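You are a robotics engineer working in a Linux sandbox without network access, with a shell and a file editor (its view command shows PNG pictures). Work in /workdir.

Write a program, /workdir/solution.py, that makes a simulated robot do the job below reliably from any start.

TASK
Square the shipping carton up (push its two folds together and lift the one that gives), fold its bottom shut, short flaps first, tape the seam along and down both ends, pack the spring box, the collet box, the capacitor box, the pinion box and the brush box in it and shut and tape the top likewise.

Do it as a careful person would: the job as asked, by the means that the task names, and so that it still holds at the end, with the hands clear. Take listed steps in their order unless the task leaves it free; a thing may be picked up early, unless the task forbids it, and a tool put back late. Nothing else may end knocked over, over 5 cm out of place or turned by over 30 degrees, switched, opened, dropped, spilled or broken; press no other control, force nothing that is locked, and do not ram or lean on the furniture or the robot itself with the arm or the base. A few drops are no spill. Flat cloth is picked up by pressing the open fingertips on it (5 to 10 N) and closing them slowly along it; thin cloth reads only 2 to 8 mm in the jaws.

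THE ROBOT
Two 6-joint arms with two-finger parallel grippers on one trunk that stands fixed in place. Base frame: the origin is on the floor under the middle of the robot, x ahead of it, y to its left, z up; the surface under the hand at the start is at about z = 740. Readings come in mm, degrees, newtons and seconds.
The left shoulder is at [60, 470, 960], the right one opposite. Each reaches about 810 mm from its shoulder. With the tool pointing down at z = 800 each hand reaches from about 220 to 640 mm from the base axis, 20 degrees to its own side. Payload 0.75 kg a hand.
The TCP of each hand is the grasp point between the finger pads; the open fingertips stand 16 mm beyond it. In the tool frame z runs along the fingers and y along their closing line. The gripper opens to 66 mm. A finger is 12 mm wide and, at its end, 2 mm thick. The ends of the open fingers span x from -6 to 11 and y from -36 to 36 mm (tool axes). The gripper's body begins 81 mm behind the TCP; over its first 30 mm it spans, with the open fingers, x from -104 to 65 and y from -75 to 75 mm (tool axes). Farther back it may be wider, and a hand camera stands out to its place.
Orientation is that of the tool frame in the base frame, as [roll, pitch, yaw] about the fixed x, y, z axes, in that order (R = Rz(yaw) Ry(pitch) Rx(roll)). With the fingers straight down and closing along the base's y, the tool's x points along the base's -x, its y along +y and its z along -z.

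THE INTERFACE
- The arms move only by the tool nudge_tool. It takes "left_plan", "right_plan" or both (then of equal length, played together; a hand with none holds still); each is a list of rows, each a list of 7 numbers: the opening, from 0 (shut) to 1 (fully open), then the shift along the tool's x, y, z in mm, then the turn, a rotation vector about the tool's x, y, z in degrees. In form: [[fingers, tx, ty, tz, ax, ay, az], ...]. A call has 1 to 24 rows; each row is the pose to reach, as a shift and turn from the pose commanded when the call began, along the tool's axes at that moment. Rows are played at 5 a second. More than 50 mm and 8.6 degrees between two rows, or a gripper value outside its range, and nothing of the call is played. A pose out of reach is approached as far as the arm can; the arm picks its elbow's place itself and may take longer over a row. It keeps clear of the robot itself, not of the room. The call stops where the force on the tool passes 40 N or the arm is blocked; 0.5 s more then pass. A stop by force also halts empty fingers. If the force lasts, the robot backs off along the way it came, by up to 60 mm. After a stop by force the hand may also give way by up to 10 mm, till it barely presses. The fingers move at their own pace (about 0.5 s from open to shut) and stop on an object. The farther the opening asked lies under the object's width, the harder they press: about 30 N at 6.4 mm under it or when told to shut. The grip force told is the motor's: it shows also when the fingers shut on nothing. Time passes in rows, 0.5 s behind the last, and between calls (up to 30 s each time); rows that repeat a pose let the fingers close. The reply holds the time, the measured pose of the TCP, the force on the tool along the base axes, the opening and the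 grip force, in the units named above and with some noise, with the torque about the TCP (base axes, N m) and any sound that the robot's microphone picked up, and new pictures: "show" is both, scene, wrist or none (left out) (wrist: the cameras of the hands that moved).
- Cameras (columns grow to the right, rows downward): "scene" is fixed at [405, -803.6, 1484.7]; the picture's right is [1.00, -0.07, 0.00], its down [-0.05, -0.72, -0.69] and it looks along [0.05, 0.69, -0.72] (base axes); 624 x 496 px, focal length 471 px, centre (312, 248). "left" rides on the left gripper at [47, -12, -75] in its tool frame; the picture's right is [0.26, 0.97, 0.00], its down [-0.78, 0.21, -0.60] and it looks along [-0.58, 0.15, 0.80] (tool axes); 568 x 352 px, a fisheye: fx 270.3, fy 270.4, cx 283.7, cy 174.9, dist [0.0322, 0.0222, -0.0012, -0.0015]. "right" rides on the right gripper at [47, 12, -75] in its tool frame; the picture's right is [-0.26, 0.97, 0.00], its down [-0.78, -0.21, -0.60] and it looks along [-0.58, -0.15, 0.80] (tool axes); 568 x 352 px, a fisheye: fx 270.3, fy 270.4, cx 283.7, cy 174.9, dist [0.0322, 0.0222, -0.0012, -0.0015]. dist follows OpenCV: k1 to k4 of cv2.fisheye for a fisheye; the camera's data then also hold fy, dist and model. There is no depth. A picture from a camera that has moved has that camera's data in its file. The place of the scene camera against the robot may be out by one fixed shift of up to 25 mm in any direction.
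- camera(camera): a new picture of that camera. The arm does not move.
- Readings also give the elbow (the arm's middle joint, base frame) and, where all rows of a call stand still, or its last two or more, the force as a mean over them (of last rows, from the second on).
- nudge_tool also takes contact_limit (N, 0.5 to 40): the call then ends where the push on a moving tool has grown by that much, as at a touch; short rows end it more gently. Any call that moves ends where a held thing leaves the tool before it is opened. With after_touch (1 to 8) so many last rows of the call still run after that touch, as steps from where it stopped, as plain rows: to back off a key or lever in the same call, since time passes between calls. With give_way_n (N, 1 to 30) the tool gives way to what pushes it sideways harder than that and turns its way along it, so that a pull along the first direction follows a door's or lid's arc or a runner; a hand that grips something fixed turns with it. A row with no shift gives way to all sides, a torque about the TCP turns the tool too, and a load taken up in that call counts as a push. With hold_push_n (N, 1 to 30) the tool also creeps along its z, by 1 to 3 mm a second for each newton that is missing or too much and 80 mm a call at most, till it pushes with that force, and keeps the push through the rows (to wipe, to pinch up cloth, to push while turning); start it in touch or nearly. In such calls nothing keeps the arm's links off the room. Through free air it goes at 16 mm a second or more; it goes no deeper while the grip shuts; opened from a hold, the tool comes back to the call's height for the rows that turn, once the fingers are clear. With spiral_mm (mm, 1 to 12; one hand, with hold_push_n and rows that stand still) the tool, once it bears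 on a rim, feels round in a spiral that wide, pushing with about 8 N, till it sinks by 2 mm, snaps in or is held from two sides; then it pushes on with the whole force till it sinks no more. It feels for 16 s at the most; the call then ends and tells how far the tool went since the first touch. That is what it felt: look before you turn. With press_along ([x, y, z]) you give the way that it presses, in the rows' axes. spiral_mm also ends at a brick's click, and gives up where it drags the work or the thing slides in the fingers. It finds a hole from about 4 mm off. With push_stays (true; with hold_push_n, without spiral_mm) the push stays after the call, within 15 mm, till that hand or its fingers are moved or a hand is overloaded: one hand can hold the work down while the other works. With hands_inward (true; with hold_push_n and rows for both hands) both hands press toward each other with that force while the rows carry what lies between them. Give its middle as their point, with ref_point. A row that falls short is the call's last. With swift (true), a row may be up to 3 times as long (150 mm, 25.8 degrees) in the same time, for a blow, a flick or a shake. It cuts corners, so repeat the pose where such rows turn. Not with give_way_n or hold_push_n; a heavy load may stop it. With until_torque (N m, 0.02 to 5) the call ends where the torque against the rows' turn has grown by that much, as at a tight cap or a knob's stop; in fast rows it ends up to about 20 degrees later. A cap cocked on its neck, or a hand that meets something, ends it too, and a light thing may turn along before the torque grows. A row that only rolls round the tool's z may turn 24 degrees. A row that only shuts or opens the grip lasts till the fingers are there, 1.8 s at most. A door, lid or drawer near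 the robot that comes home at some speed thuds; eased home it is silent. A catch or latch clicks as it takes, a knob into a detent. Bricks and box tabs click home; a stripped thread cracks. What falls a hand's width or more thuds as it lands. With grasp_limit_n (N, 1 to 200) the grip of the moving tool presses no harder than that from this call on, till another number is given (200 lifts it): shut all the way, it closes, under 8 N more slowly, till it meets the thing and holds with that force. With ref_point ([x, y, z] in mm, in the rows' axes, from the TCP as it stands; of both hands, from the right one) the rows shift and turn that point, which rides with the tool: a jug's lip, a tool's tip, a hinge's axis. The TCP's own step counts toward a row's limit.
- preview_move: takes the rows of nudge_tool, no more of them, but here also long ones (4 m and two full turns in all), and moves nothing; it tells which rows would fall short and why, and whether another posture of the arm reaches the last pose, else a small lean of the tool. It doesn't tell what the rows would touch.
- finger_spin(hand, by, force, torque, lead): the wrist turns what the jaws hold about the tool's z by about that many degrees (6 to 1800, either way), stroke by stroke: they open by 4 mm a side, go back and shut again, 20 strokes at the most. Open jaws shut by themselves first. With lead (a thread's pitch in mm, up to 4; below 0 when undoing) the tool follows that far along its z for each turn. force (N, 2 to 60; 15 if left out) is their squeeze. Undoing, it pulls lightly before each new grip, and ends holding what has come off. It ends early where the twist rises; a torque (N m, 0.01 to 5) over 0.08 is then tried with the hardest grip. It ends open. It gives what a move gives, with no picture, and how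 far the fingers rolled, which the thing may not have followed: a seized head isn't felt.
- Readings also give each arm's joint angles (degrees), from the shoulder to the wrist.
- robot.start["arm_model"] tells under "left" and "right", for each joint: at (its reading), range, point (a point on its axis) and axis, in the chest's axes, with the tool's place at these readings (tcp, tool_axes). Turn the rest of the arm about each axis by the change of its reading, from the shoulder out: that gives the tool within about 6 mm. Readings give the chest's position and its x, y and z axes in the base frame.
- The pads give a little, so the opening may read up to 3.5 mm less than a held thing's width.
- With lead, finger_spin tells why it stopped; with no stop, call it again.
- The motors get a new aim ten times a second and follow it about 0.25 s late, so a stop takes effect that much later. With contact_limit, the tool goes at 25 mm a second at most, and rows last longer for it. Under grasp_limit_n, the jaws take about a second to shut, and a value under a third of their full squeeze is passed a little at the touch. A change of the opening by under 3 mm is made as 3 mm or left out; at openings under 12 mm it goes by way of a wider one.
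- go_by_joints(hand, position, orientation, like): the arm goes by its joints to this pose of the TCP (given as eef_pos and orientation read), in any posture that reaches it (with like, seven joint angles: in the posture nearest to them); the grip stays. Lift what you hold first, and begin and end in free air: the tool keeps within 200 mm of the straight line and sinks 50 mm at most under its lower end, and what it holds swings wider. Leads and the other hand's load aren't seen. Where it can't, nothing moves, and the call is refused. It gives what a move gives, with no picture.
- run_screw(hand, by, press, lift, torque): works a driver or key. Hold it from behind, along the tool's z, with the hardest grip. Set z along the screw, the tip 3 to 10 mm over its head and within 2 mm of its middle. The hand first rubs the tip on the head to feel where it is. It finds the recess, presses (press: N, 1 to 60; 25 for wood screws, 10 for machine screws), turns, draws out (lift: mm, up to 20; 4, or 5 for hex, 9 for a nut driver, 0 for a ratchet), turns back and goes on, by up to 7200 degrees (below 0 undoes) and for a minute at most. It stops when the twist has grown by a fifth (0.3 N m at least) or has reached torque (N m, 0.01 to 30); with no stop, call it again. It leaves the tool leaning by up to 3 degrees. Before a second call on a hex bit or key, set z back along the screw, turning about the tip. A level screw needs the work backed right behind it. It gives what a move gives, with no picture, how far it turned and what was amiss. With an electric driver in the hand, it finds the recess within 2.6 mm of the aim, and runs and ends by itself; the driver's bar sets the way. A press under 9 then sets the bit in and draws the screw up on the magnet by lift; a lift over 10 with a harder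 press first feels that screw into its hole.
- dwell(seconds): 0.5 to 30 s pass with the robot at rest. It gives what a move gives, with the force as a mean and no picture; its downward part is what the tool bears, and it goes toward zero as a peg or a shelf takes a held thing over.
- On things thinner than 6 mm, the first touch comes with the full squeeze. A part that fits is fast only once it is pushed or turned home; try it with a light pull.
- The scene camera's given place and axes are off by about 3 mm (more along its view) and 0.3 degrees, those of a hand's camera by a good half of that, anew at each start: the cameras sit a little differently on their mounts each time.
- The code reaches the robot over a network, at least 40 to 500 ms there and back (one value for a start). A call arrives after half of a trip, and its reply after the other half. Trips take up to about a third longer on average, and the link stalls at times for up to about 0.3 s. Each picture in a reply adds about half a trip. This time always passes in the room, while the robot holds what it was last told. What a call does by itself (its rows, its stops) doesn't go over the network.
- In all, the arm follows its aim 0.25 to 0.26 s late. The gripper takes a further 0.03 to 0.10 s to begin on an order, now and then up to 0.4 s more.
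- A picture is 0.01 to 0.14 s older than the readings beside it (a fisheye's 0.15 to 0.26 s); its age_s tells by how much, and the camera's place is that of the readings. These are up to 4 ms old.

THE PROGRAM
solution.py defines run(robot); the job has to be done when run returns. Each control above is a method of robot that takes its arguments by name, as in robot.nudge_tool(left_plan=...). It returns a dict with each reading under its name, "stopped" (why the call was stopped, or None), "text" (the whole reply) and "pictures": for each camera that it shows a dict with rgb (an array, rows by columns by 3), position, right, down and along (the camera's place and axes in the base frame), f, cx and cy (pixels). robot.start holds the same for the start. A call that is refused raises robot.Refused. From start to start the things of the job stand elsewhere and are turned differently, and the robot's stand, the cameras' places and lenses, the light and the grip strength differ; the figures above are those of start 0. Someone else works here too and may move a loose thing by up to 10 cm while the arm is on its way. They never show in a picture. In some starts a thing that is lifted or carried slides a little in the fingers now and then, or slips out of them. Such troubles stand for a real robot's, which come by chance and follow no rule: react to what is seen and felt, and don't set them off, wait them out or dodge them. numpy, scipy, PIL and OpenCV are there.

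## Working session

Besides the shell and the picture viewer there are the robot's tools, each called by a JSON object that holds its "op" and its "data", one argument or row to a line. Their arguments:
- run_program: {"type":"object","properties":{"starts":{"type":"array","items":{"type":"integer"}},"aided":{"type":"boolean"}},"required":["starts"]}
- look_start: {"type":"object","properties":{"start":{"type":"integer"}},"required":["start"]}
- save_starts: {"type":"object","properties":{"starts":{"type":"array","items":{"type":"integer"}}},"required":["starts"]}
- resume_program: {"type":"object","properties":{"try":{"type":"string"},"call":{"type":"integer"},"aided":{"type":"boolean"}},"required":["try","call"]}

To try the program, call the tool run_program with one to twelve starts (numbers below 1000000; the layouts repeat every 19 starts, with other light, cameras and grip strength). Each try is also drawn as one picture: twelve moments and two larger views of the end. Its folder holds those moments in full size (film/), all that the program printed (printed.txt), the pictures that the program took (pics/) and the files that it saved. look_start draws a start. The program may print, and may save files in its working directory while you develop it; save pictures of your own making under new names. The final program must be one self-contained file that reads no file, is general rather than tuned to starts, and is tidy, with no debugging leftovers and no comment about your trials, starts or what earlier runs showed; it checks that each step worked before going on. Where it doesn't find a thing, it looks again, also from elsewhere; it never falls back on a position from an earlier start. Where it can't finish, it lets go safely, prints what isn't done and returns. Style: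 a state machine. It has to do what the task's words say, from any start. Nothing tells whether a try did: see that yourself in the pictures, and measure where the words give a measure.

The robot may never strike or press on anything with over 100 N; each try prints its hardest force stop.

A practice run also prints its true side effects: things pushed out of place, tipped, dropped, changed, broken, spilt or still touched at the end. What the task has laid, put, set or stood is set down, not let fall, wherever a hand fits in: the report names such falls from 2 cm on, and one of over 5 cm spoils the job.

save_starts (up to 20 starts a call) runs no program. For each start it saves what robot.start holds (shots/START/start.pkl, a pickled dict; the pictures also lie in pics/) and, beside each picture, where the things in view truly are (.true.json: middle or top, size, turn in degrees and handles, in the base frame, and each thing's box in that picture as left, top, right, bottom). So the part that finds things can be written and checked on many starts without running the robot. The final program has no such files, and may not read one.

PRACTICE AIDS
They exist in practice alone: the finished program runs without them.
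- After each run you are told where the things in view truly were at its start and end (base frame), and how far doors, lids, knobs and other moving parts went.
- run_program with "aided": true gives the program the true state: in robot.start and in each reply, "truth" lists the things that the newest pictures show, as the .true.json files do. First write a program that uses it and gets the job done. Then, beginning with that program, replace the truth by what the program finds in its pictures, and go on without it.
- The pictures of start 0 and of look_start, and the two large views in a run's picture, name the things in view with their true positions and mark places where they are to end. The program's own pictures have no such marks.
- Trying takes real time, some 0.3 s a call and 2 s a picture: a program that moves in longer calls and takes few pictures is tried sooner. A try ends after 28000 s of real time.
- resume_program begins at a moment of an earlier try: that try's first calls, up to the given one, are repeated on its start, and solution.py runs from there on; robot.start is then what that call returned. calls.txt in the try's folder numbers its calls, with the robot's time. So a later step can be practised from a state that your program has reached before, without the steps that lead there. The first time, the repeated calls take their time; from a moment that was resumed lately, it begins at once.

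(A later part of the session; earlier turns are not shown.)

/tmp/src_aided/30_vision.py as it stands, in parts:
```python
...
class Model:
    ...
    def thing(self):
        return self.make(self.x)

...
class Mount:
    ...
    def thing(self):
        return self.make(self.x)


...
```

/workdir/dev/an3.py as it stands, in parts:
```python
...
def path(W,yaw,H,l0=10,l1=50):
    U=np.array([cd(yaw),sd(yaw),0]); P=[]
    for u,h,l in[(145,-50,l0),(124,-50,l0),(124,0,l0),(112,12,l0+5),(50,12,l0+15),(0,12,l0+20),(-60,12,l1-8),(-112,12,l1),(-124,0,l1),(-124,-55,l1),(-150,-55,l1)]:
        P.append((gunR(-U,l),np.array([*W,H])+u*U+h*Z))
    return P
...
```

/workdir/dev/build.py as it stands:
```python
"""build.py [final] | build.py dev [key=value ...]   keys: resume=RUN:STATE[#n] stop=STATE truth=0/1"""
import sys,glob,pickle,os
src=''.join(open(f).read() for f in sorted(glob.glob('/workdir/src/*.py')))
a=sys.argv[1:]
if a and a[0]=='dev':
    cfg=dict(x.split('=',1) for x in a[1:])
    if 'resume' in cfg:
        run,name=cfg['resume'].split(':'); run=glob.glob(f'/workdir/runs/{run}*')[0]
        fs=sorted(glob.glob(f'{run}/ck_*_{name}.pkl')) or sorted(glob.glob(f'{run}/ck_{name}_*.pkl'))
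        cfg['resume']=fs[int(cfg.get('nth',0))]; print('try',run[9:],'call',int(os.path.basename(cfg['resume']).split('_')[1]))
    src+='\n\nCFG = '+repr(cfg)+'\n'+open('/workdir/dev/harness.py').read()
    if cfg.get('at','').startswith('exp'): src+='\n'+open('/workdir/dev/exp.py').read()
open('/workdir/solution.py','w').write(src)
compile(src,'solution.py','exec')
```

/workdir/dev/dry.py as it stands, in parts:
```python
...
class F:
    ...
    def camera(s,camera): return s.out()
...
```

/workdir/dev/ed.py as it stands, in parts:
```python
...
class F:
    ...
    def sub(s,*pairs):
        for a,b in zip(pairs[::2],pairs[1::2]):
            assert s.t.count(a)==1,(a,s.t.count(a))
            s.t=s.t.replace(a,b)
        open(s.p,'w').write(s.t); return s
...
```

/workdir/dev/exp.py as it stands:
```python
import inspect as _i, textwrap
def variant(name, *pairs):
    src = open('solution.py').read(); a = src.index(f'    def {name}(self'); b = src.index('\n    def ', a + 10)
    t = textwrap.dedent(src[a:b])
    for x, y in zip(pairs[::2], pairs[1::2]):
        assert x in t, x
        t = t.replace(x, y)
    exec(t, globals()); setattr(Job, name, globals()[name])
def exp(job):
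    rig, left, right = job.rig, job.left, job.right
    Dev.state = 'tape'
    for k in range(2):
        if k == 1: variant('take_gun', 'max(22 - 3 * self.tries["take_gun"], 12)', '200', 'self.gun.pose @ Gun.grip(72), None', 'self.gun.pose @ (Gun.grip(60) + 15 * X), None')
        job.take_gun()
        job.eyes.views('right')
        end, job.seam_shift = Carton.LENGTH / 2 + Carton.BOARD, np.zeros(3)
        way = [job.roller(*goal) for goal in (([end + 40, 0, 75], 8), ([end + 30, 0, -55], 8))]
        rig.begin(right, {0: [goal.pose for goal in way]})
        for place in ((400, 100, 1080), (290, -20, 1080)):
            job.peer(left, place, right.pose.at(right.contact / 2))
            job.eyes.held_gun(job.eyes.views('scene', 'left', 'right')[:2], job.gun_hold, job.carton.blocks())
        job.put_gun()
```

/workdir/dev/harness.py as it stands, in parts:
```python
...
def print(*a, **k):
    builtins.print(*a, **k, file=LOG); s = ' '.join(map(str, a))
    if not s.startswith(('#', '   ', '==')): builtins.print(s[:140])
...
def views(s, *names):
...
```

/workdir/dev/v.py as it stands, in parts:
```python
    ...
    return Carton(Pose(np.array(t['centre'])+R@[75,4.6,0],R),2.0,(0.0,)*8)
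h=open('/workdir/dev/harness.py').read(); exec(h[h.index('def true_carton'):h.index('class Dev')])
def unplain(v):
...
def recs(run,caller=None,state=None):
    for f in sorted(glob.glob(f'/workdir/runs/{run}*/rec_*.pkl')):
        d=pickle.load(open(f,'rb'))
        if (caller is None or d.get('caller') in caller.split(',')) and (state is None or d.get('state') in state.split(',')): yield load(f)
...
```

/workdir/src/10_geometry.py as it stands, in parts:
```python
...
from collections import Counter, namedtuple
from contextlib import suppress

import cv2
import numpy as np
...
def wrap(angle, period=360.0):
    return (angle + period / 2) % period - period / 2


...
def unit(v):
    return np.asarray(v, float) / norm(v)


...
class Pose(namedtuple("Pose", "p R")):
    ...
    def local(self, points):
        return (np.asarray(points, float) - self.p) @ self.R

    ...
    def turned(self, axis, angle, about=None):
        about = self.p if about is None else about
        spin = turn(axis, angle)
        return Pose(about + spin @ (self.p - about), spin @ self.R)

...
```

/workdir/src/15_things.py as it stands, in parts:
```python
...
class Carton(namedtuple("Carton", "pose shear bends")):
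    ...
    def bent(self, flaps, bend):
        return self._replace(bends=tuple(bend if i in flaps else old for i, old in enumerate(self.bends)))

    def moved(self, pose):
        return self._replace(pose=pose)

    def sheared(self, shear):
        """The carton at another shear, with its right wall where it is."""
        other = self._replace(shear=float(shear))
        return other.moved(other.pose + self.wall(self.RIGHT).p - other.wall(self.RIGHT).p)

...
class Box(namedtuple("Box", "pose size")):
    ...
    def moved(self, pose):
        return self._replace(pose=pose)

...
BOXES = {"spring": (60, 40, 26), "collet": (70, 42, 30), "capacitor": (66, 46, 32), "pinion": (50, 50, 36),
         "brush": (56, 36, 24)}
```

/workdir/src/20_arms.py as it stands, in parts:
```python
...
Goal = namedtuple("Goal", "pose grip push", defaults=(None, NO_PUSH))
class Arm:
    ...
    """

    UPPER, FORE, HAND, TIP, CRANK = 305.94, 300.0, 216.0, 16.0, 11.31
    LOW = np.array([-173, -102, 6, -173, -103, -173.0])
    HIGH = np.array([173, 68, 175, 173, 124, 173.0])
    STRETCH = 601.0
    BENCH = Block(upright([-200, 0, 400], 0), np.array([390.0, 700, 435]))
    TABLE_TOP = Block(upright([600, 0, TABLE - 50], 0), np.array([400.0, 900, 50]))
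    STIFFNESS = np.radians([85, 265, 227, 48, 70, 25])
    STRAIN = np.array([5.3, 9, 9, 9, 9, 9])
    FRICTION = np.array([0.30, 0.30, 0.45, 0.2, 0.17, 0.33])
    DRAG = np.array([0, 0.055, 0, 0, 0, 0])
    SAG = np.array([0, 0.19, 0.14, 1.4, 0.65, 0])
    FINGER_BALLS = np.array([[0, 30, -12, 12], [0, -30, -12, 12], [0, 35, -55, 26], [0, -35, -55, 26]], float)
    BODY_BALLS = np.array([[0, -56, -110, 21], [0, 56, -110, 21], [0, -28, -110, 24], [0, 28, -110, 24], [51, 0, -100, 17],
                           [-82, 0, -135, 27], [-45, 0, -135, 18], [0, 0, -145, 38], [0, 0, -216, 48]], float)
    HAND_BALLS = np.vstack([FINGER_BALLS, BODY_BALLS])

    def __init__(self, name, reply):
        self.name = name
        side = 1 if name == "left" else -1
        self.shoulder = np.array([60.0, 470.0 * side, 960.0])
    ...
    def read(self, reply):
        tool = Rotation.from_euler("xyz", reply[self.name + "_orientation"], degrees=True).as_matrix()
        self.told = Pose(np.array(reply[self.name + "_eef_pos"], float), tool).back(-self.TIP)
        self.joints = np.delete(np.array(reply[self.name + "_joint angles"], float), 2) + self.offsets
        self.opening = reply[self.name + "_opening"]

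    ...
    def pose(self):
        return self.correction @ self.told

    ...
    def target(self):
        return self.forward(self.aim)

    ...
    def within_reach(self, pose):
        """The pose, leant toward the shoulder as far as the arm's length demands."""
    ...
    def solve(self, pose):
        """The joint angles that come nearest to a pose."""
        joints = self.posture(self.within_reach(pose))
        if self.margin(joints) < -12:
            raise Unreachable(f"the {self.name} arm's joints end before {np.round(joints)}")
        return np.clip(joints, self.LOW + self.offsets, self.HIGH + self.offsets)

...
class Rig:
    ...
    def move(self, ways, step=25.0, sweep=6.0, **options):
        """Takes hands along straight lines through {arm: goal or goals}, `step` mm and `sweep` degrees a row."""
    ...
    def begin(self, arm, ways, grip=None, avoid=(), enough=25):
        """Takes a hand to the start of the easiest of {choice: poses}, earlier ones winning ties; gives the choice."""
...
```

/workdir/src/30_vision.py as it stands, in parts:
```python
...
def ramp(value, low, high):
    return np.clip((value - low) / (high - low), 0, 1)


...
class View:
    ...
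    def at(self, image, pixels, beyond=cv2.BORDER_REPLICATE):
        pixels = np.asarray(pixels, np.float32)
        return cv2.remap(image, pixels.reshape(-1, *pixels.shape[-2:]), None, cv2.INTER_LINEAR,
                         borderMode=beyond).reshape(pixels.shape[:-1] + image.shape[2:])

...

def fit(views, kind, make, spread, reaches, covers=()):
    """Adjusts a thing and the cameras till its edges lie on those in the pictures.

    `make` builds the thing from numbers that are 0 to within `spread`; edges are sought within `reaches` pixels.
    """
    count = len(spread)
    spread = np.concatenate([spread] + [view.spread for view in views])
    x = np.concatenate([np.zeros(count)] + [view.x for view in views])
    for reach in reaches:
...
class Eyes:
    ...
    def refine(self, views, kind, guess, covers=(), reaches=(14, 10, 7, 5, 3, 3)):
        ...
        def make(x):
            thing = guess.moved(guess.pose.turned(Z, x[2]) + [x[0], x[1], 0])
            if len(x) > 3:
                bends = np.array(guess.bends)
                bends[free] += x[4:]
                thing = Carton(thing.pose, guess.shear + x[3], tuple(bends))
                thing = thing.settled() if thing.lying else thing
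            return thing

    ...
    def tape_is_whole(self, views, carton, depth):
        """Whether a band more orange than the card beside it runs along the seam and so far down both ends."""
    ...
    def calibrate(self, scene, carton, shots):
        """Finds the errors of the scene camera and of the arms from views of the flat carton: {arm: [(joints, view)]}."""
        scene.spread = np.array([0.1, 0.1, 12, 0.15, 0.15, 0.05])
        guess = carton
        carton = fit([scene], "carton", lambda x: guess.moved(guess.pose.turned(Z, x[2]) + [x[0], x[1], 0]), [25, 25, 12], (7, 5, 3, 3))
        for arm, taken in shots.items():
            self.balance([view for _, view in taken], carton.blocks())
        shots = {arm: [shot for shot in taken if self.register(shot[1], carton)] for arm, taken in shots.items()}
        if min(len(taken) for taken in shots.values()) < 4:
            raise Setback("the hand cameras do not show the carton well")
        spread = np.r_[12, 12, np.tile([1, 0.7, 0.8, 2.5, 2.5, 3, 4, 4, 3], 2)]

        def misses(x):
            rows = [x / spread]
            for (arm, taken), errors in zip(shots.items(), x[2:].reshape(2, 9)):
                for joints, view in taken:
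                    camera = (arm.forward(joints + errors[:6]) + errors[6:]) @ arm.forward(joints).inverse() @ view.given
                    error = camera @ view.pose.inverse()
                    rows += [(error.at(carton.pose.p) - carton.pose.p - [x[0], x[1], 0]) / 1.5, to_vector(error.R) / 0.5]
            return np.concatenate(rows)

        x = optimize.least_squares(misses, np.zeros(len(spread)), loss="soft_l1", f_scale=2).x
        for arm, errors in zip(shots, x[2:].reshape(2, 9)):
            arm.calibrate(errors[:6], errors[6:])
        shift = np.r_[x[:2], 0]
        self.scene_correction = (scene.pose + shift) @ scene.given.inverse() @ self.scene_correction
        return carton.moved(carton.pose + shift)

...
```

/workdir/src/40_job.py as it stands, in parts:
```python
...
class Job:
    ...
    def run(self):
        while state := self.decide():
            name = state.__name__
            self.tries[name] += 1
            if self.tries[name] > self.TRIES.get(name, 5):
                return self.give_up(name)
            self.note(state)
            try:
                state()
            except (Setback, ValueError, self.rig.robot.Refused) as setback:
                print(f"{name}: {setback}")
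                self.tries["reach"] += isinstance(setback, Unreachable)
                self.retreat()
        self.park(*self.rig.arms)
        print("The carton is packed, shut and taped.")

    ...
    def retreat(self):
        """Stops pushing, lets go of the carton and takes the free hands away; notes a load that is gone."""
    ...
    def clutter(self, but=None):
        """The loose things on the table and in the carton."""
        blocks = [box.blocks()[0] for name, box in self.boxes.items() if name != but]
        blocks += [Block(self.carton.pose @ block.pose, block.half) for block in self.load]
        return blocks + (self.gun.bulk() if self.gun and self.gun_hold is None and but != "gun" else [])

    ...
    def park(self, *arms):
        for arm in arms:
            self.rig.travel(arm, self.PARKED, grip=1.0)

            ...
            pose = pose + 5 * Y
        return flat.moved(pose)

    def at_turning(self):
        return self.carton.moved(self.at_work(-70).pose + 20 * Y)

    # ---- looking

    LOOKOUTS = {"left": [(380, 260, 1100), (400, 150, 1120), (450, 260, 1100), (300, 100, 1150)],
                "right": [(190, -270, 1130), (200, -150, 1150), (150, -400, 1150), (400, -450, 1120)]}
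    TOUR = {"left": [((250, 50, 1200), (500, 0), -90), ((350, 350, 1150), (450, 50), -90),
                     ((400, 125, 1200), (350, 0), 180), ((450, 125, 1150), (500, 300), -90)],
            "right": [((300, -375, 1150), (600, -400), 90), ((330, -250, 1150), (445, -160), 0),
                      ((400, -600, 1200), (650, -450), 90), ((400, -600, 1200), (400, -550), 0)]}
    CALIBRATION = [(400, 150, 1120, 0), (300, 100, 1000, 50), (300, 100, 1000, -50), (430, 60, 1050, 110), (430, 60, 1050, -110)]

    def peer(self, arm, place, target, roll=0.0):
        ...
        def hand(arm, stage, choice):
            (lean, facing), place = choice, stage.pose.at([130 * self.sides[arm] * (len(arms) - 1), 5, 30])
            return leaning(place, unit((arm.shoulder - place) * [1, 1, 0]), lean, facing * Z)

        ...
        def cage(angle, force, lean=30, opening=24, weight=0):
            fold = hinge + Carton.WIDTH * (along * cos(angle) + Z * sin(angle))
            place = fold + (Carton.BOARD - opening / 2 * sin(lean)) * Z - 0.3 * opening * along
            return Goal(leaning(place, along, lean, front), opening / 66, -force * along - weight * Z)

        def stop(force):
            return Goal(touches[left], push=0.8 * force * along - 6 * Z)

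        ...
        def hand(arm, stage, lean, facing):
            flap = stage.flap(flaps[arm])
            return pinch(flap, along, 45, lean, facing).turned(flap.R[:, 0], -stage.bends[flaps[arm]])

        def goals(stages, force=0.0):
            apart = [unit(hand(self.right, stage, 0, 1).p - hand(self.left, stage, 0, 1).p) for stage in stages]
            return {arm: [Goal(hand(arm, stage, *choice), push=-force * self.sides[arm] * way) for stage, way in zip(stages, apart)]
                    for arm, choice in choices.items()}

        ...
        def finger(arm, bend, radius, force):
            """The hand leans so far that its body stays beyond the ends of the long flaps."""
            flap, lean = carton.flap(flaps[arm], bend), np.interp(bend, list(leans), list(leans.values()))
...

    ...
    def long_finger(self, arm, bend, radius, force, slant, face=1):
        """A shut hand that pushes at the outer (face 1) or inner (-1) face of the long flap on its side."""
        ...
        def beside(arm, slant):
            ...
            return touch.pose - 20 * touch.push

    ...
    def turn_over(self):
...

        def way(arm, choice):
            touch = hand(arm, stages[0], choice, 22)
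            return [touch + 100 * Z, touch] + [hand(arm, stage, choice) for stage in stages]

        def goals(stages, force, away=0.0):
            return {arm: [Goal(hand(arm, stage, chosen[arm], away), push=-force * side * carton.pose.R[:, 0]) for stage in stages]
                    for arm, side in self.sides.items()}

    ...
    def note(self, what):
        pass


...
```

```bash
cd /workdir; sed -n 1,14p src/40_job.py; echo ...; sed -n 468,776p src/40_job.py; tail -8 src/40_job.py
```

```text
# ---------------------------------------------------------------- the job

def pinch(flap, along, height, lean, facing):
    """The hand that takes a flap by its faces, leaning in the flap's plane."""
    return flap @ Pose(np.array([along, 0, height]), axes(-Z * cos(lean) - X * sin(lean), facing * X))


def leaning(place, toward, lean, front=-Z):
    """The hand whose wrist leans from the vertical toward a level direction, with its camera toward `front`."""
    return Pose(place, axes(-Z * cos(lean) - toward * sin(lean), front))


...
        self.set_down(hand, 180)
        if any(map(self.within, spots(self.eyes.views(arm.name), name, TABLE + 35))):
            self.packed.add(name)
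            self.load += box.blocks()
            del self.tries["pack"]

    # ---- the carton

    def slide(self):
        """Drags the flat carton under the fingertips to where it is opened; from afar, first with the right hand alone."""
        rig, carton, target, arms = self.rig, self.carton, self.at_opening(), self.rig.arms
        if norm(carton.pose.at([-130, 0, 30]) - self.left.shoulder) > 715:
            target, arms = carton.moved(Pose(target.pose.p + 12 * Y, carton.pose.R)), [self.right]

        def hand(arm, stage, choice):
            (lean, facing), place = choice, stage.pose.at([130 * self.sides[arm] * (len(arms) - 1), 5, 30])
            return leaning(place, unit((arm.shoulder - place) * [1, 1, 0]), lean, facing * Z)

        choices = list(itertools.product((10, 20, 28, 35), (-1, 1)))
        self.park(*[arm for arm in rig.arms if arm not in arms])
        chosen = {arm: rig.begin(arm, {c: [hand(arm, carton, c) + 70 * Z, hand(arm, carton, c), hand(arm, target, c)] for c in choices},
                                 0.0 if len(arms) > 1 else 1.0, self.clutter(), enough=15) for arm in arms}
        self.confirm(*arms)
        self.expect(target)
        rig.move({arm: hand(arm, carton, chosen[arm]) + 20 * Z for arm in arms})
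        rig.move({arm: Goal(hand(arm, carton, chosen[arm]), push=-5 * Z) for arm in arms}, step=8)
        self.note(list(chosen.values()))
        goals = {arm: hand(arm, target, chosen[arm]) for arm in arms}
        rig.move({arm: Goal(goal, push=2 * unit(goal.p - arm.target.p + 0.1) - 5 * Z) for arm, goal in goals.items()}, step=10)
        self.note("dragged")
        rig.move({arm: [arm.pose + 10 * Z, arm.pose + 70 * Z] for arm in arms}, step=15)
        self.done()

    def open_up(self):
        """Pushes the flat carton's folds together and lifts the right one, between the fingertips, till the short walls stand."""
        rig, left, right, carton = self.rig, self.left, self.right, self.carton
        along, _, front = carton.pose.R.T
        again, raised = self.tries["open_up"] - 1, max(carton.shear, 2)
        openings = {left: 3.0, right: 14.0 - 3 * (again % 2)}

        def nail(arm, place):
            """The hand whose inner fingertip is at a place."""
            outward = self.sides[arm] * along
            return leaning(place + (openings[arm] / 2 + 2) * (outward * cos(30) - Z * sin(30)), outward, 30, front)

        def squeeze(poses, force, weight):
            return {arm: Goal(pose, push=-force * self.sides[arm] * along - weight * (arm is left or raised < 4) * Z)
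                    for arm, pose in poses.items()}

        def span():
            return along @ (right.pose.p - left.pose.p)

        folds = {arm: carton.corner(side, side) for arm, side in self.sides.items()}
        folds[left][2] = TABLE + (openings[left] + 4) * sin(30)
        starts = {arm: nail(arm, folds[arm] + 12 * side * along) for arm, side in self.sides.items()}
        for arm, start in starts.items():
            rig.begin(arm, {0: [start + 70 * Z, start]}, openings[arm] / 66)
        self.confirm(left, right)
        self.expect(*[carton.sheared(shear).settled() for shear in (62, 45, 30, 16)])
        rig.move({arm: start + 20 * Z for arm, start in starts.items()})
        rig.settle(rig.arms)
        rig.move(squeeze(starts, 0, 8), step=8)
        self.note(("down", round(span())))
        level, shut = right.pose.p[2] - starts[right].p[2], span() - 24
        touches = {arm: arm.pose - 12 * side * along for arm, side in self.sides.items()}
        for force in (6, 9):
            rig.move(squeeze(touches, force, 4), step=6)
            touches = {arm: arm.pose for arm in rig.arms}
            self.note(("touch", round(span() - shut)))
        hinge = touches[left].p + (Carton.LENGTH + 3) * along
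        hinge += front * (front @ (touches[right].p - hinge)) + (TABLE + Carton.BOARD + level - hinge[2]) * Z

        def cage(angle, force, lean=30, opening=24, weight=0):
            fold = hinge + Carton.WIDTH * (along * cos(angle) + Z * sin(angle))
            place = fold + (Carton.BOARD - opening / 2 * sin(lean)) * Z - 0.3 * opening * along
            return Goal(leaning(place, along, lean, front), opening / 66, -force * along - weight * Z)

        def stop(force):
            return Goal(touches[left], push=0.8 * force * along - 6 * Z)

        if span() < shut - 30:
            raise Setback("the fingertips do not bear on both folds")
        hardest, low = 15 + 2 * again, max(raised, 11)
        rig.move({left: [stop(12), stop(hardest)], right: [cage(low, force, 30, openings[right]) for force in (12, hardest)]}, step=6)
        self.note(("pushed", round(span() - shut)))
        rig.move({left: [stop(14), stop(9), stop(5)], right: [cage(20, 14, 30, 16), cage(30, 9, 30, 20), cage(45, 4, 35)]}, step=8)
        self.note(("45", round(span() - shut)))
        if span() > shut - 44:
            rig.move({left: stop(6), right: [cage(20, 6), cage(5, 4)]}, step=10)
            raise Setback("the folds do not give")
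        rig.move({left: stop(3), right: [cage(angle, 3, lean, weight=2) for angle, lean in ((62, 40), (78, 45), (95, 45))]}, step=10)
        self.note("95")
        rig.wait(10)
        free = cage(74, 0, 45).pose + 5 * Z
        rig.move({left: stop(1), right: [cage(85, 0, 45), free, free + 85 * along]}, step=10)
        self.note("let go")
        rig.move({left: [touches[left] - 15 * along + 5 * Z, touches[left] - 25 * along + 90 * Z], right: free + 90 * along + 50 * Z}, step=20)
        self.done()

    def place(self):
        """Brings the carton to the work place, standing."""
        del self.tries["reach"]
        if self.carton.lying or min(self.carton.bends[1:4:2]) < 35:
            self.carry(self.at_work(self.WORK_YAW - 8 * (self.carton.shear < 75)))
        else:
            self.shove(self.at_work())

    def carry(self, target):
        """Moves the carton by a flap to where the target stands; by a flap that leans, or with a load, it stays on the table."""
        rig, arm, carton, lying = self.rig, self.right, self.carton, self.carton.lying
        flaps = [Carton.LEFT] if lying else [Carton.RIGHT, Carton.LEFT] + [Carton.FAR, Carton.NEAR] * carton.has_bottom
        ways = {}
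        for flap, dip, lean, along, facing in itertools.product([flap for flap in flaps if carton.bends[flap] < 35], (25, 35, 45) if lying else (0,),
                                                                (0, -20, 20, -40), (-55,) if lying else (0, -45, 45), (1, -1)):
            hold = pinch(carton.flap(flap), along, 35, lean, facing).turned(carton.flap(flap).R[:, 0], -dip) - 0.3 * dip * Z
            goal = pinch(target.flap(flap), along, 35, lean, facing)
            height = goal.p[2] + (65 if lying else 20 * (abs(carton.bends[flap]) < 25 and not self.packed))
            ways[flap, dip, lean, along, facing] = [hold.back(80), hold, hold + (height - hold.p[2]) * Z,
                                                    goal + (height - goal.p[2]) * Z, goal, goal.back(75)]
        self.park(self.left)
        choice = rig.begin(arm, ways, 1.0)
        self.confirm(arm)
        self.expect(target)
        self.note(choice)
        _, hold, raised, above, goal, after = ways[choice]
        rig.move({arm: hold}, step=15)
        self.note("around")
        rig.move({arm: Goal(hold + 2.2 * choice[1] * Z, 0.0)}, step=18)
        rig.jaws({arm: 0.0}, 2)
        self.note("pinched")
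        self.feel_flap(arm)
        rig.move({arm: [raised, above, goal.toward(above, 0.2)]}, step=18, sweep=5)
        self.note("carried")
        rig.move({arm: Goal(goal, push=-3 * Z)}, step=5)
        rig.jaws({arm: 0.5})
        rig.move({arm: after}, step=20)
        self.done()

    def square_up(self):
        """Shears the standing carton by its long flaps far past square, so that it springs back to square."""
        rig, carton = self.rig, self.carton
        flaps = {self.left: Carton.RIGHT, self.right: Carton.LEFT}
        leans = {self.left: (50, 56), self.right: (0, -8)}
        along = Carton.LENGTH / 2 - np.clip(32 / np.tan(np.radians(min(carton.shear, 80))), 52, 78)
        square = self.at_work().bent(range(4), 0.0)._replace(shear=88.0)
        lifted = square.moved(square.pose + 15 * Z)

        def hand(arm, stage, lean, facing):
            flap = stage.flap(flaps[arm])
            return pinch(flap, along, 45, lean, facing).turned(flap.R[:, 0], -stage.bends[flaps[arm]])

        def goals(stages, force=0.0):
            apart = [unit(hand(self.right, stage, 0, 1).p - hand(self.left, stage, 0, 1).p) for stage in stages]
            return {arm: [Goal(hand(arm, stage, *choice), push=-force * self.sides[arm] * way) for stage, way in zip(stages, apart)]
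                    for arm, choice in choices.items()}

        stages = [carton, carton.moved(carton.pose + 12 * Z)] + [lifted.sheared(shear) for shear in (max(carton.shear, 60), 90, 115, 139)]
        self.park(self.right)
        choices = {arm: rig.begin(arm, {c: [arm.within_reach(hand(arm, carton, *c) + 70 * Z)] + [hand(arm, stage, *c) for stage in stages]
                                        for c in itertools.product(leans[arm], (1, -1))}, 0.55, enough=-4) for arm in flaps}
        self.note(list(choices.values()))
        self.confirm(*flaps)
        self.expect(square)
        rig.move(goals(stages[:1]), step=15)
        rig.settle(rig.arms)
        rig.jaws({arm: 0.0 for arm in flaps}, 5)
        self.note("pinched")
        self.feel_flap(*flaps)
        rig.move(goals(stages[1:4], 2), step=10)
        self.note("90")
        rig.move(goals(stages[4:], 5), step=10)
        self.note("138")
        rig.wait(14)
        self.note("held")
        rig.move(goals([lifted.sheared(112), lifted, square]), step=12)
        self.note("down")
        rig.jaws({arm: 0.5 for arm in flaps})
        rig.move({arm: arm.target.back(35) + 50 * Z for arm in flaps}, step=15)
        self.done()

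    def crease_short(self):
        """Bends a short flap inward by pinching it and rolling the hand about its crease."""
        rig, arm, carton = self.rig, self.right, self.carton
        flap = Carton.NEAR if carton.bends[Carton.NEAR] < 18 else Carton.FAR

        def hand(bend, along, lean, facing):
            return pinch(carton.flap(flap, bend), along, 40, lean, facing)

        start = carton.bends[flap]
        choices = itertools.product((0, -12, 12, -24, 24), (0, -8, 8, -16, 16), (1, -1))
        self.park(self.left)
        choice = rig.begin(arm, {c: [hand(start, *c).back(80), hand(start, *c), hand(55, *c)] for c in choices}, 0.7,
                           avoid=[carton.blocks()[4 + long] for long in (Carton.LEFT, Carton.RIGHT)])
        self.note(choice)
        self.confirm(arm)
        self.expect(carton.bent([flap], 30.0))
        rig.move({arm: hand(start, *choice)}, step=20)
        rig.jaws({arm: 0.0}, 5)
        self.feel_flap(arm)
        rig.move({arm: [Goal(hand(bend, *choice), push=-10 * Z) for bend in np.linspace(start, 55, 5)]}, sweep=4)
        self.note("rolled")
        rig.wait(8)
        rig.move({arm: [hand(55, *choice), hand(31, *choice)]}, sweep=4)
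        rig.jaws({arm: 0.35}, 3)
        rig.move({arm: [hand(31, *choice).back(60), hand(31, *choice).back(60) + 50 * Z]}, step=20)
        self.done()

    def fold_short(self):
        """Pushes both short flaps deep into the carton, so that they spring back to level; any higher, they jam the long ones."""
        rig, carton = self.rig, self.carton
        flaps = {self.left: Carton.NEAR, self.right: Carton.FAR}
        leans = {50: 42, 80: 45, 95: 48, 110: 48, 125: 42, 137: 33, 146: 24}

        def finger(arm, bend, radius, force):
            """The hand leans so far that its body stays beyond the ends of the long flaps."""
            flap, lean = carton.flap(flaps[arm], bend), np.interp(bend, list(leans), list(leans.values()))
            return Goal(leaning(flap.at([0, 8, radius]), carton.wall(flaps[arm]).R[:, 1], lean), 0.0, -force * flap.R[:, 1])

        for arm in flaps:
            rig.begin(arm, {0: [finger(arm, -5, 110, 0).pose, finger(arm, 146, 52, 0).pose]}, 0.0)
        self.confirm(*flaps)
        self.expect(carton.bent(flaps.values(), 87.0))
        rig.move({arm: finger(arm, 10, 56, 0) for arm in flaps})
        rig.settle(rig.arms, 3)
        rig.move({arm: [finger(arm, bend, 52, bend / 14) for bend in leans] for arm in flaps}, step=8, sweep=4)
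        self.note("deep")
        rig.wait(17)
        rig.move({arm: [finger(arm, *step) for step in ((128, 52, 3), (100, 50, 0), (60, 52, 0), (0, 130, 0))] for arm in flaps}, step=14)
        self.done()

    def long_finger(self, arm, bend, radius, force, slant, face=1):
        """A shut hand that pushes at the outer (face 1) or inner (-1) face of the long flap on its side."""
        carton, side = self.carton, -self.sides[arm]
        flap = carton.flap(Carton.LEFT if side > 0 else Carton.RIGHT, bend)
        along, across, _ = carton.pose.R.T
        lengthwise, outward = slant
        tool = -unit(Z + along * np.tan(np.radians(lengthwise)) + side * across * np.tan(np.radians(outward)))
        place, normal = flap.at([0, 4 * face, radius]), face * flap.R[:, 1]
        if face > 0 > bend:
            place, normal = flap.at([0, 4, Carton.FLAP]) - (Carton.FLAP - radius) * Z, side * across
        return Goal(Pose(place - 25 * along, axes(tool, -side * along)), 0.0, -force * normal)

    SLANTS = {("left", 1): [(-42, 38), (-48, 40), (-53, 42)], ("right", 1): [(15, 32), (25, 35), (5, 32)],
              ("left", -1): [(-38, 0), (-45, 0), (-52, 0)], ("right", -1): [(30, 5), (20, 5)]}

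    def push_long(self, face, final):
        """Pushes both long flaps to a bend, from which they spring back. A flap that is shut already is held down first."""
        rig, carton = self.rig, self.carton
        starts = {self.left: carton.bends[Carton.LEFT], self.right: carton.bends[Carton.RIGHT]}
        holding = [arm for arm in starts if starts[arm] > 40 and face > 0]

        def beside(arm, slant):
            touch = self.long_finger(arm, starts[arm], 58, 1, slant, face)
            return touch.pose - 20 * touch.push

        def pushing(arm, bend):
            if arm in holding:
                return self.long_finger(arm, 90, 62, 16, slants[arm])
            gone = max(face * (bend - starts[arm]), 0)
            return self.long_finger(arm, starts[arm] + face * gone, 59 + 3 * face, np.interp(gone, [0, 20, 70, 90], [2, 5, 6, 9]), slants[arm], face)

        slants = {arm: rig.begin(arm, {slant: [beside(arm, slant) + 75 * Z, beside(arm, slant), self.long_finger(arm, final, 58, 0, slant, face).pose]
                                       for slant in self.SLANTS[arm.name, face]}, 0.0, enough=10) for arm in starts}
        self.note(list(slants.values()))
        self.confirm(*starts)
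        self.expect(carton.bent([Carton.LEFT, Carton.RIGHT], 0.59 * final))
        rig.move({arm: beside(arm, slants[arm]) for arm in starts})
        rig.settle(rig.arms, 3)
        for arm in holding:
            rig.move({arm: [self.long_finger(arm, 70, 60, 4, slants[arm]), pushing(arm, 90)]}, step=8)
        bends = np.arange(final, face * min(face * start for start in starts.values()), -14 * face)[::-1]
        rig.insist([{arm: pushing(arm, bend) for arm in starts} for bend in bends], 6 if face > 0 else 0)
        rig.wait(12)
        rig.move({arm: [self.long_finger(arm, face * bend, radius, 0, slants[arm], face) for bend, radius in ((62, 55), (33, 58), (10, 125))]
                  for arm in starts}, step=12)
        self.done()

    def splay(self):
        """Spreads the long flaps so that a hand fits in."""
        self.push_long(-1, -95.0)

    def fold_long(self):
        """Pushes the long flaps down; they spring back to a gable."""
        self.push_long(1, 90.0)

    def shove(self, target):
        """Slides the shut carton over the table, caged at two opposite corners between open fingers."""
        rig, carton = self.rig, self.carton

        def hand(arm, stage, choice, away=0.0):
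            side, (lean, facing) = self.sides[arm], choice
            outward = side * stage.pose.R @ heading(-45)
            place = stage.corner(side, -side) + (away - 23) * outward + 12 * Z
            return Goal(leaning(place, outward, lean, facing * Z), 1.0, -2.5 * outward * (away == 0))

        stages = [(carton, 22), (carton, 0), (target, 0), (target, 25)]
        choices = list(itertools.product((40, 32, 25, 48), (-1, 1)))
        chosen = {arm: rig.begin(arm, {c: [hand(arm, carton, c, 22).pose + 70 * Z] + [hand(arm, s, c, away).pose for s, away in stages]
                                       for c in choices}, 1.0, self.clutter(), enough=15) for arm in rig.arms}
        self.note(list(chosen.values()))
        self.confirm(*rig.arms)
        self.expect(target)
        for stage, away in stages:
            rig.move({arm: hand(arm, stage, chosen[arm], away) for arm in rig.arms}, step=8, sweep=3)
            self.note(away)
        rig.move({arm: arm.target + 80 * Z for arm in rig.arms})
        self.done()

    def swing(self):
        self.tries.clear()

    def note(self, what):
        pass


def run(robot):
    Job(robot).run()
```

```bash
cd /workdir; cp -r src /tmp/src_111; mkdir -p keep; cp -r src keep/src_111; awk 'length>130 {print FILENAME":"FNR": "length}' src/*.py | wc -l; awk 'length>120' src/*.py | wc -l;  awk 'length>130 {print substr(FILENAME,5,2)":"FNR":"$0}' src/*.py; python -m pyflakes --version 2>&1 | head -1
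```

```text
26
82
15:94:        """A hand's pose in the box's frame; the wrist leans away from the camera's side. The jaws' squeeze undoes skew and tilt."""
20:170:        return np.vstack([np.column_stack([hand.at(local[:, :3]), local[:, 3]]), np.column_stack([links, np.full(len(links), 48)])])
20:260:                self.move({arm: goal._replace(push=goal.push + extra[arm] * unit(goal.push)) for arm, goal in goals.items()}, step=8)
20:278:                error = np.r_[np.linalg.solve(levers.T @ levers + 0.3 * np.eye(3), levers.T @ (arm.target.p - arm.pose.p)), 0, 0, 0]
30:117:                tint = ramp(unlike, 0.12, 0.06) * ramp(light, -0.8, -0.5) if kind == "table" else ramp(unlike, 0.07, 0.15) * ramp(light, 0, 0.15)
30:121:                tint = 3 * ramp(np.hypot(a, b), least, least + 0.48) * ramp(np.abs(wrap(np.degrees(np.arctan2(b, a)) - hue)), 26, 16)
30:357:                    carton = max([carton] + [carton.bent([flap], bend) for bend in np.arange(-92.0, 61 if flap % 2 else 101, 8)], key=worth)
30:387:        lid = fit(views, "carton", lambda x: carton.moved(carton.pose.turned(Z, x[2]) + [x[0], x[1], 0]), [8, 8, 4], (10, 7, 5, 3, 3)).lid
30:403:        """Finds the gun or a box by its colour and as one of its shapes; gives it and its support, less for a box in part view."""
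30:433:        carton = fit([scene], "carton", lambda x: guess.moved(guess.pose.turned(Z, x[2]) + [x[0], x[1], 0]), [25, 25, 12], (7, 5, 3, 3))
40:128:        undone = ["the bottom is not shut and taped"] * (self.taped < 1) + [f"the {n} box is not packed" for n in BOXES if n not in self.packed]
40:488:        chosen = {arm: rig.begin(arm, {c: [hand(arm, carton, c) + 70 * Z, hand(arm, carton, c), hand(arm, target, c)] for c in choices},
40:551:        rig.move({left: [stop(12), stop(hardest)], right: [cage(low, force, 30, openings[right]) for force in (12, hardest)]}, step=6)
40:553:        rig.move({left: [stop(14), stop(9), stop(5)], right: [cage(20, 14, 30, 16), cage(30, 9, 30, 20), cage(45, 4, 35)]}, step=8)
40:558:        rig.move({left: stop(3), right: [cage(angle, 3, lean, weight=2) for angle, lean in ((62, 40), (78, 45), (95, 45))]}, step=10)
40:564:        rig.move({left: [touches[left] - 15 * along + 5 * Z, touches[left] - 25 * along + 90 * Z], right: free + 90 * along + 50 * Z}, step=20)
40:580:        for flap, dip, lean, along, facing in itertools.product([flap for flap in flaps if carton.bends[flap] < 35], (25, 35, 45) if lying else (0,),
40:621:            return {arm: [Goal(hand(arm, stage, *choice), push=-force * self.sides[arm] * way) for stage, way in zip(stages, apart)]
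40:624:        stages = [carton, carton.moved(carton.pose + 12 * Z)] + [lifted.sheared(shear) for shear in (max(carton.shear, 60), 90, 115, 139)]
40:626:        choices = {arm: rig.begin(arm, {c: [arm.within_reach(hand(arm, carton, *c) + 70 * Z)] + [hand(arm, stage, *c) for stage in stages]
40:695:        rig.move({arm: [finger(arm, *step) for step in ((128, 52, 3), (100, 50, 0), (60, 52, 0), (0, 130, 0))] for arm in flaps}, step=14)
40:727:            return self.long_finger(arm, starts[arm] + face * gone, 59 + 3 * face, np.interp(gone, [0, 20, 70, 90], [2, 5, 6, 9]), slants[arm], face)
40:729:        slants = {arm: rig.begin(arm, {slant: [beside(arm, slant) + 75 * Z, beside(arm, slant), self.long_finger(arm, final, 58, 0, slant, face).pose]
40:741:        rig.move({arm: [self.long_finger(arm, face * bend, radius, 0, slants[arm], face) for bend, radius in ((62, 55), (33, 58), (10, 125))]
40:765:        chosen = {arm: rig.begin(arm, {c: [hand(arm, carton, c, 22).pose + 70 * Z] + [hand(arm, s, c, away).pose for s, away in stages]
40:983:        if not self.eyes.tape_is_whole(self.eyes.views("scene", "left", "right"), shut, 50 if self.tries["check_tape"] < 3 else 30):
python3.13: No module named pyflakes
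```

```bash
cd /workdir; cat > /tmp/t.py <<'E'
import sys; sys.path.insert(0,'/workdir/dev'); from ed import F
F('15').sub('''"""A hand's pose in the box's frame; the wrist leans away from the camera's side. The jaws' squeeze undoes skew and tilt."""''',
'''"""A hand's pose in the box's frame, its wrist leaning away from its camera. Squeezing undoes skew and tilt."""''')
F('20').sub('''        return np.vstack([np.column_stack([hand.at(local[:, :3]), local[:, 3]]), np.column_stack([links, np.full(len(links), 48)])])''',
'''        return np.column_stack([np.vstack([hand.at(local[:, :3]), links]), np.r_[local[:, 3], np.full(len(links), 48)]])''',
'''                self.move({arm: goal._replace(push=goal.push + extra[arm] * unit(goal.push)) for arm, goal in goals.items()}, step=8)''',
'''                harder = {arm: goal._replace(push=goal.push + extra[arm] * unit(goal.push)) for arm, goal in goals.items()}
                self.move(harder, step=8)''',
'''                error = np.r_[np.linalg.solve(levers.T @ levers + 0.3 * np.eye(3), levers.T @ (arm.target.p - arm.pose.p)), 0, 0, 0]''',
'''                miss = arm.target.p - arm.pose.p
                error = np.r_[np.linalg.solve(levers.T @ levers + 0.3 * np.eye(3), levers.T @ miss), 0, 0, 0]''',
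'''    STIFFNESS = np.radians(''','''
    # For each joint: N m a degree, the most that it is bent, and its lag by friction, by friction under load and by weight.
    STIFFNESS = np.radians(''',
'''    FINGER_BALLS = np.array(''','''
    # The hand's shape as spheres in its own frame: x, y, z and radius.
    FINGER_BALLS = np.array(''')
F('30').sub('''                tint = ramp(unlike, 0.12, 0.06) * ramp(light, -0.8, -0.5) if kind == "table" else ramp(unlike, 0.07, 0.15) * ramp(light, 0, 0.15)''',
'''                if kind == "table":
                    tint = ramp(unlike, 0.12, 0.06) * ramp(light, -0.8, -0.5)
                else:
                    tint = ramp(unlike, 0.07, 0.15) * ramp(light, 0, 0.15)''',
'''                tint = 3 * ramp(np.hypot(a, b), least, least + 0.48) * ramp(np.abs(wrap(np.degrees(np.arctan2(b, a)) - hue)), 26, 16)''',
'''                off_hue = np.abs(wrap(np.degrees(np.arctan2(b, a)) - hue))
                tint = 3 * ramp(np.hypot(a, b), least, least + 0.48) * ramp(off_hue, 26, 16)''',
'''                    carton = max([carton] + [carton.bent([flap], bend) for bend in np.arange(-92.0, 61 if flap % 2 else 101, 8)], key=worth)''',
'''                    bends = np.arange(-92.0, 61 if flap % 2 else 101, 8)
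                    carton = max([carton] + [carton.bent([flap], bend) for bend in bends], key=worth)''',
'''lid = fit(views, "carton", lambda x: carton.moved(carton.pose.turned(Z, x[2]) + [x[0], x[1], 0]), [8, 8, 4], (10, 7, 5, 3, 3)).lid''',
'''lid = fit(views, "carton", partial(slid, carton), [8, 8, 4], (10, 7, 5, 3, 3)).lid''',
'''        guess = carton
        carton = fit([scene], "carton", lambda x: guess.moved(guess.pose.turned(Z, x[2]) + [x[0], x[1], 0]), [25, 25, 12], (7, 5, 3, 3))''',
'''        carton = fit([scene], "carton", partial(slid, carton), [25, 25, 12], (7, 5, 3, 3))''',
'''            thing = guess.moved(guess.pose.turned(Z, x[2]) + [x[0], x[1], 0])''','''            thing = slid(guess, x)''',
'''def fit(views''','''def slid(thing, x):
    """The thing shifted over the table by the first two numbers and turned by the third."""
    return thing.moved(thing.pose.turned(Z, x[2]) + [x[0], x[1], 0])


def fit(views''',
'''"""Finds the gun or a box by its colour and as one of its shapes; gives it and its support, less for a box in part view."""''',
'''"""Finds the gun or a box by its colour, as one of its shapes; gives it and its support, less for a half-hidden box."""''')
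F('10').sub('from contextlib import suppress\n','from contextlib import suppress\nfrom functools import partial\n')
F('40').sub('''        undone = ["the bottom is not shut and taped"] * (self.taped < 1) + [f"the {n} box is not packed" for n in BOXES if n not in self.packed]
''','''        undone = ["the bottom is not shut and taped"] * (self.taped < 1)
        undone += [f"the {box} box is not packed" for box in BOXES if box not in self.packed]
''',
'''        chosen = {arm: rig.begin(arm, {c: [hand(arm, carton, c) + 70 * Z, hand(arm, carton, c), hand(arm, target, c)] for c in choices},
                                 0.0 if len(arms) > 1 else 1.0, self.clutter(), enough=15) for arm in arms}''',
'''        grip = 0.0 if len(arms) > 1 else 1.0
        chosen = {arm: rig.begin(arm, {c: way(arm, c) for c in choices}, grip, self.clutter(), enough=15) for arm in arms}''',
'''        choices = list(itertools.product((10, 20, 28, 35), (-1, 1)))''','''        def way(arm, choice):
            return [hand(arm, carton, choice) + 70 * Z, hand(arm, carton, choice), hand(arm, target, choice)]

        choices = list(itertools.product((10, 20, 28, 35), (-1, 1)))''',
'''        rig.move({left: [stop(12), stop(hardest)], right: [cage(low, force, 30, openings[right]) for force in (12, hardest)]}, step=6)''',
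'''        rig.move({left: [stop(12), stop(hardest)],
                  right: [cage(low, force, 30, openings[right]) for force in (12, hardest)]}, step=6)''',
'''        rig.move({left: [stop(14), stop(9), stop(5)], right: [cage(20, 14, 30, 16), cage(30, 9, 30, 20), cage(45, 4, 35)]}, step=8)''',
'''        rig.move({left: [stop(14), stop(9), stop(5)],
                  right: [cage(20, 14, 30, 16), cage(30, 9, 30, 20), cage(45, 4, 35)]}, step=8)''',
'''        rig.move({left: stop(3), right: [cage(angle, 3, lean, weight=2) for angle, lean in ((62, 40), (78, 45), (95, 45))]}, step=10)''',
'''        rig.move({left: stop(3),
                  right: [cage(angle, 3, lean, weight=2) for angle, lean in ((62, 40), (78, 45), (95, 45))]}, step=10)''',
'''        rig.move({left: [touches[left] - 15 * along + 5 * Z, touches[left] - 25 * along + 90 * Z], right: free + 90 * along + 50 * Z}, step=20)''',
'''        rig.move({left: [touches[left] - 15 * along + 5 * Z, touches[left] - 25 * along + 90 * Z],
                  right: free + 90 * along + 50 * Z}, step=20)''',
'''        ways = {}
        for flap, dip, lean, along, facing in itertools.product([flap for flap in flaps if carton.bends[flap] < 35], (25, 35, 45) if lying else (0,),
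                                                                (0, -20, 20, -40), (-55,) if lying else (0, -45, 45), (1, -1)):''',
'''        flaps = [flap for flap in flaps if carton.bends[flap] < 35]
        dips, alongs = ((25, 35, 45), (-55,)) if lying else ((0,), (0, -45, 45))
        ways = {}
        for flap, dip, lean, along, facing in itertools.product(flaps, dips, (0, -20, 20, -40), alongs, (1, -1)):''',
'''            return {arm: [Goal(hand(arm, stage, *choice), push=-force * self.sides[arm] * way) for stage, way in zip(stages, apart)]
                    for arm, choice in choices.items()}

        stages = [carton, carton.moved(carton.pose + 12 * Z)] + [lifted.sheared(shear) for shear in (max(carton.shear, 60), 90, 115, 139)]
        self.park(self.right)
        choices = {arm: rig.begin(arm, {c: [arm.within_reach(hand(arm, carton, *c) + 70 * Z)] + [hand(arm, stage, *c) for stage in stages]
                                        for c in itertools.product(leans[arm], (1, -1))}, 0.55, enough=-4) for arm in flaps}
        self.note(list(choices.values()))''',
'''            return {arm: [Goal(hand(arm, stage, *choice), push=-force * self.sides[arm] * line)
                          for stage, line in zip(stages, apart)] for arm, choice in chosen.items()}

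        def way(arm, choice):
            return [arm.within_reach(hand(arm, carton, *choice) + 70 * Z)] + [hand(arm, stage, *choice) for stage in stages]

        stages = [carton, carton.moved(carton.pose + 12 * Z)]
        stages += [lifted.sheared(shear) for shear in (max(carton.shear, 60), 90, 115, 139)]
        self.park(self.right)
        chosen = {arm: rig.begin(arm, {c: way(arm, c) for c in itertools.product(leans[arm], (1, -1))}, 0.55, enough=-4)
                  for arm in flaps}
        self.note(list(chosen.values()))''',
'''        rig.move({arm: [finger(arm, *step) for step in ((128, 52, 3), (100, 50, 0), (60, 52, 0), (0, 130, 0))] for arm in flaps}, step=14)''',
'''        release = ((128, 52, 3), (100, 50, 0), (60, 52, 0), (0, 130, 0))
        rig.move({arm: [finger(arm, *stage) for stage in release] for arm in flaps}, step=14)''',
'''            return self.long_finger(arm, starts[arm] + face * gone, 59 + 3 * face, np.interp(gone, [0, 20, 70, 90], [2, 5, 6, 9]), slants[arm], face)

        slants = {arm: rig.begin(arm, {slant: [beside(arm, slant) + 75 * Z, beside(arm, slant), self.long_finger(arm, final, 58, 0, slant, face).pose]
                                       for slant in self.SLANTS[arm.name, face]}, 0.0, enough=10) for arm in starts}''',
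'''            force = np.interp(gone, [0, 20, 70, 90], [2, 5, 6, 9])
            return self.long_finger(arm, starts[arm] + face * gone, 59 + 3 * face, force, slants[arm], face)

        def way(arm, slant):
            return [beside(arm, slant) + 75 * Z, beside(arm, slant), self.long_finger(arm, final, 58, 0, slant, face).pose]

        slants = {arm: rig.begin(arm, {slant: way(arm, slant) for slant in self.SLANTS[arm.name, face]}, 0.0, enough=10)
                  for arm in starts}''',
'''        rig.move({arm: [self.long_finger(arm, face * bend, radius, 0, slants[arm], face) for bend, radius in ((62, 55), (33, 58), (10, 125))]
                  for arm in starts}, step=12)''',
'''        release = ((62, 55), (33, 58), (10, 125))
        rig.move({arm: [self.long_finger(arm, face * bend, radius, 0, slants[arm], face) for bend, radius in release]
                  for arm in starts}, step=12)''',
'''        stages = [(carton, 22), (carton, 0), (target, 0), (target, 25)]
        choices = list(itertools.product((40, 32, 25, 48), (-1, 1)))
        chosen = {arm: rig.begin(arm, {c: [hand(arm, carton, c, 22).pose + 70 * Z] + [hand(arm, s, c, away).pose for s, away in stages]
                                       for c in choices}, 1.0, self.clutter(), enough=15) for arm in rig.arms}''',
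'''        def way(arm, choice):
            poses = [hand(arm, stage, choice, away).pose for stage, away in stages]
            return [poses[0] + 70 * Z] + poses

        stages = [(carton, 22), (carton, 0), (target, 0), (target, 25)]
        choices = list(itertools.product((40, 32, 25, 48), (-1, 1)))
        chosen = {arm: rig.begin(arm, {c: way(arm, c) for c in choices}, 1.0, self.clutter(), enough=15) for arm in rig.arms}''',
'''        if not self.eyes.tape_is_whole(self.eyes.views("scene", "left", "right"), shut, 50 if self.tries["check_tape"] < 3 else 30):''',
'''        depth = 50 if self.tries["check_tape"] < 3 else 30
        if not self.eyes.tape_is_whole(self.eyes.views("scene", "left", "right"), shut, depth):''',
'''    SLANTS = {''','''    # For each hand and face: how far the wrist may lean along the carton and away from it.
    SLANTS = {''',
'''    LOOKOUTS = {''','''    # Places for the hands' cameras: to see the carton; to search the table (with aim and roll); to calibrate (with roll).
    LOOKOUTS = {''',
'''        self.park(*self.rig.arms)
        print("The carton is packed, shut and taped.")''','''        self.retreat()
        print("The carton is packed, shut and taped.")''')
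E
python /tmp/t.py; awk 'length>130 {print substr(FILENAME,5,2)":"FNR":"$0}' src/*.py; cat dev/ed.py; grep -n "check_tape" -A3 runs/111_start57/log.txt | tail -5 | cut -c1-200; python - <<'E'
exec(open('/workdir/dev/v.py').read())
r=list(recs('111_start57',state='check_tape'))[-1]
print([a.pose.p for a in r.arms],[a.pose.R[:,2] for a in r.arms])
E
```

```text
"""helpers for scripted edits"""
class F:
    def __init__(s,name):
        import glob; s.p=glob.glob(f'/workdir/src/{name}*.py')[0] if name[0].isdigit() else name; s.t=open(s.p).read()
    def sub(s,*pairs):
        for a,b in zip(pairs[::2],pairs[1::2]):
            assert s.t.count(a)==1,(a,s.t.count(a))
            s.t=s.t.replace(a,b)
        open(s.p,'w').write(s.t); return s
    def method(s,name,new):
        import re
        m=re.search(r'^( *)def '+name+r'\(',s.t,re.M); ind=len(m.group(1))
        e=re.search(r'\n\n+(?= {0,%d}\S)'%ind,s.t[m.start():])
        end=m.start()+e.start()+1 if e else len(s.t)
        s.t=s.t[:m.start()]+new.lstrip('\n')+s.t[end:]
        open(s.p,'w').write(s.t); return s
--
309:== #891 t=2312 r=1848 check_tape
310-   tape_is_whole True 
311-The carton is packed, shut and taped.
312-end r=1864 cpu=79
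[array([320. ,  34.4, 984.4]), array([ 511.7, -340.3,  951.5])] [array([ 0.2, -0.4, -0.9]), array([ 0. ,  0.5, -0.9])]
```

```bash
cd /workdir; python - <<'E'
import sys; sys.path.insert(0,'/workdir/dev'); from ed import F
F('/workdir/dev/build.py').sub('''open('/workdir/solution.py','w')''','''else:
    import re
    src=re.sub(r'^ *self\\.note\\(.*\\n','',src,flags=re.M).replace('\\n    def note(self, what):\\n        pass\\n','')
    assert 'note(' not in src and 'CFG' not in src
open('/workdir/solution.py','w')''')
E
python dev/build.py; wc solution.py; python - <<'E'
import ast,re
src=open('/workdir/solution.py').read(); t=ast.parse(src)
# unused locals / names
for f in ast.walk(t):
    if isinstance(f,ast.FunctionDef):
        st={n.id for n in ast.walk(f) if isinstance(n,ast.Name) and isinstance(n.ctx,ast.Store)}|{a.arg for a in f.args.args}
        ld={n.id for n in ast.walk(f) if isinstance(n,ast.Name) and isinstance(n.ctx,ast.Load)}
        u=st-ld-{'_','self'}
        if u: print(f.name,u)
words=re.findall(r'[A-Za-z_]\w*',src)
from collections import Counter
c=Counter(words)
for n in ast.walk(t):
    if isinstance(n,(ast.FunctionDef,ast.ClassDef)) and c[n.name]<2: print('unused def',n.name)
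    if isinstance(n,ast.Name) and isinstance(n.ctx,ast.Store) and c[n.id]<2: print('unused name',n.id)
    if isinstance(n,ast.Attribute) and isinstance(n.ctx,ast.Store):
        if not any(isinstance(m,ast.Attribute) and m.attr==n.attr and isinstance(m.ctx,ast.Load) for m in ast.walk(t)): print('attr never read',n.attr)
E
grep -n "#" solution.py | cut -c1-150; tail -22 solution.py
```

```text
  2081  13038 108277 solution.py
search {'score'}
command {'ways'}
unused def __add__
unused def __sub__
unused def __matmul__
32:# ---------------------------------------------------------------- geometry
136:# ---------------------------------------------------------------- the things
267:# ---------------------------------------------------------------- the arms
285:    # For each joint: N m a degree, the most that it is bent, and its lag by friction, by friction under load and by weight.
292:    # The hand's shape as spheres in its own frame: x, y, z and radius.
628:# ---------------------------------------------------------------- pictures
756:# ---------------------------------------------------------------- fitting shapes to pictures
1107:# ---------------------------------------------------------------- the job
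1275:    # ---- looking
1277:    # Places for the hands' cameras: to see the carton; to search the table (with aim and roll); to calibrate (with roll).
1392:    # ---- the boxes
1394:    # In the order of packing: along, across, the hand's lean and heading. The tall boxes keep out of the short flaps' way.
1577:    # ---- the carton
1805:    # For each hand and face: how far the wrist may lean along the carton and away from it.
1918:    # ---- the tape
        self.gun = self.gun_home
        rig.move({arm: down}, step=5)
        rig.jaws({arm: 0.8})
        rig.move({arm: down.back(110)}, step=15)
        self.spot_gun(self.gun_home)

    def check_tape(self):
        """Looks whether the tape runs all along the seam and down both ends."""
        shut = self.carton.bent(range(4), 90.0)
        self.peer(self.left, shut.lid.at([-300, 90, 200]), shut.lid.at([-80, 0, 0]))
        self.peer(self.right, shut.lid.at([225, -160, 165]), shut.lid.at([95, 0, 0]))
        self.fresh_tape = False
        depth = 50 if self.tries["check_tape"] < 3 else 30
        if not self.eyes.tape_is_whole(self.eyes.views("scene", "left", "right"), shut, depth):
            self.expect()
            raise Setback("the tape is not whole")
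        self.carton, self.taped = shut, self.taped + 1
        self.tries.clear()


def run(robot):
    Job(robot).run()
```

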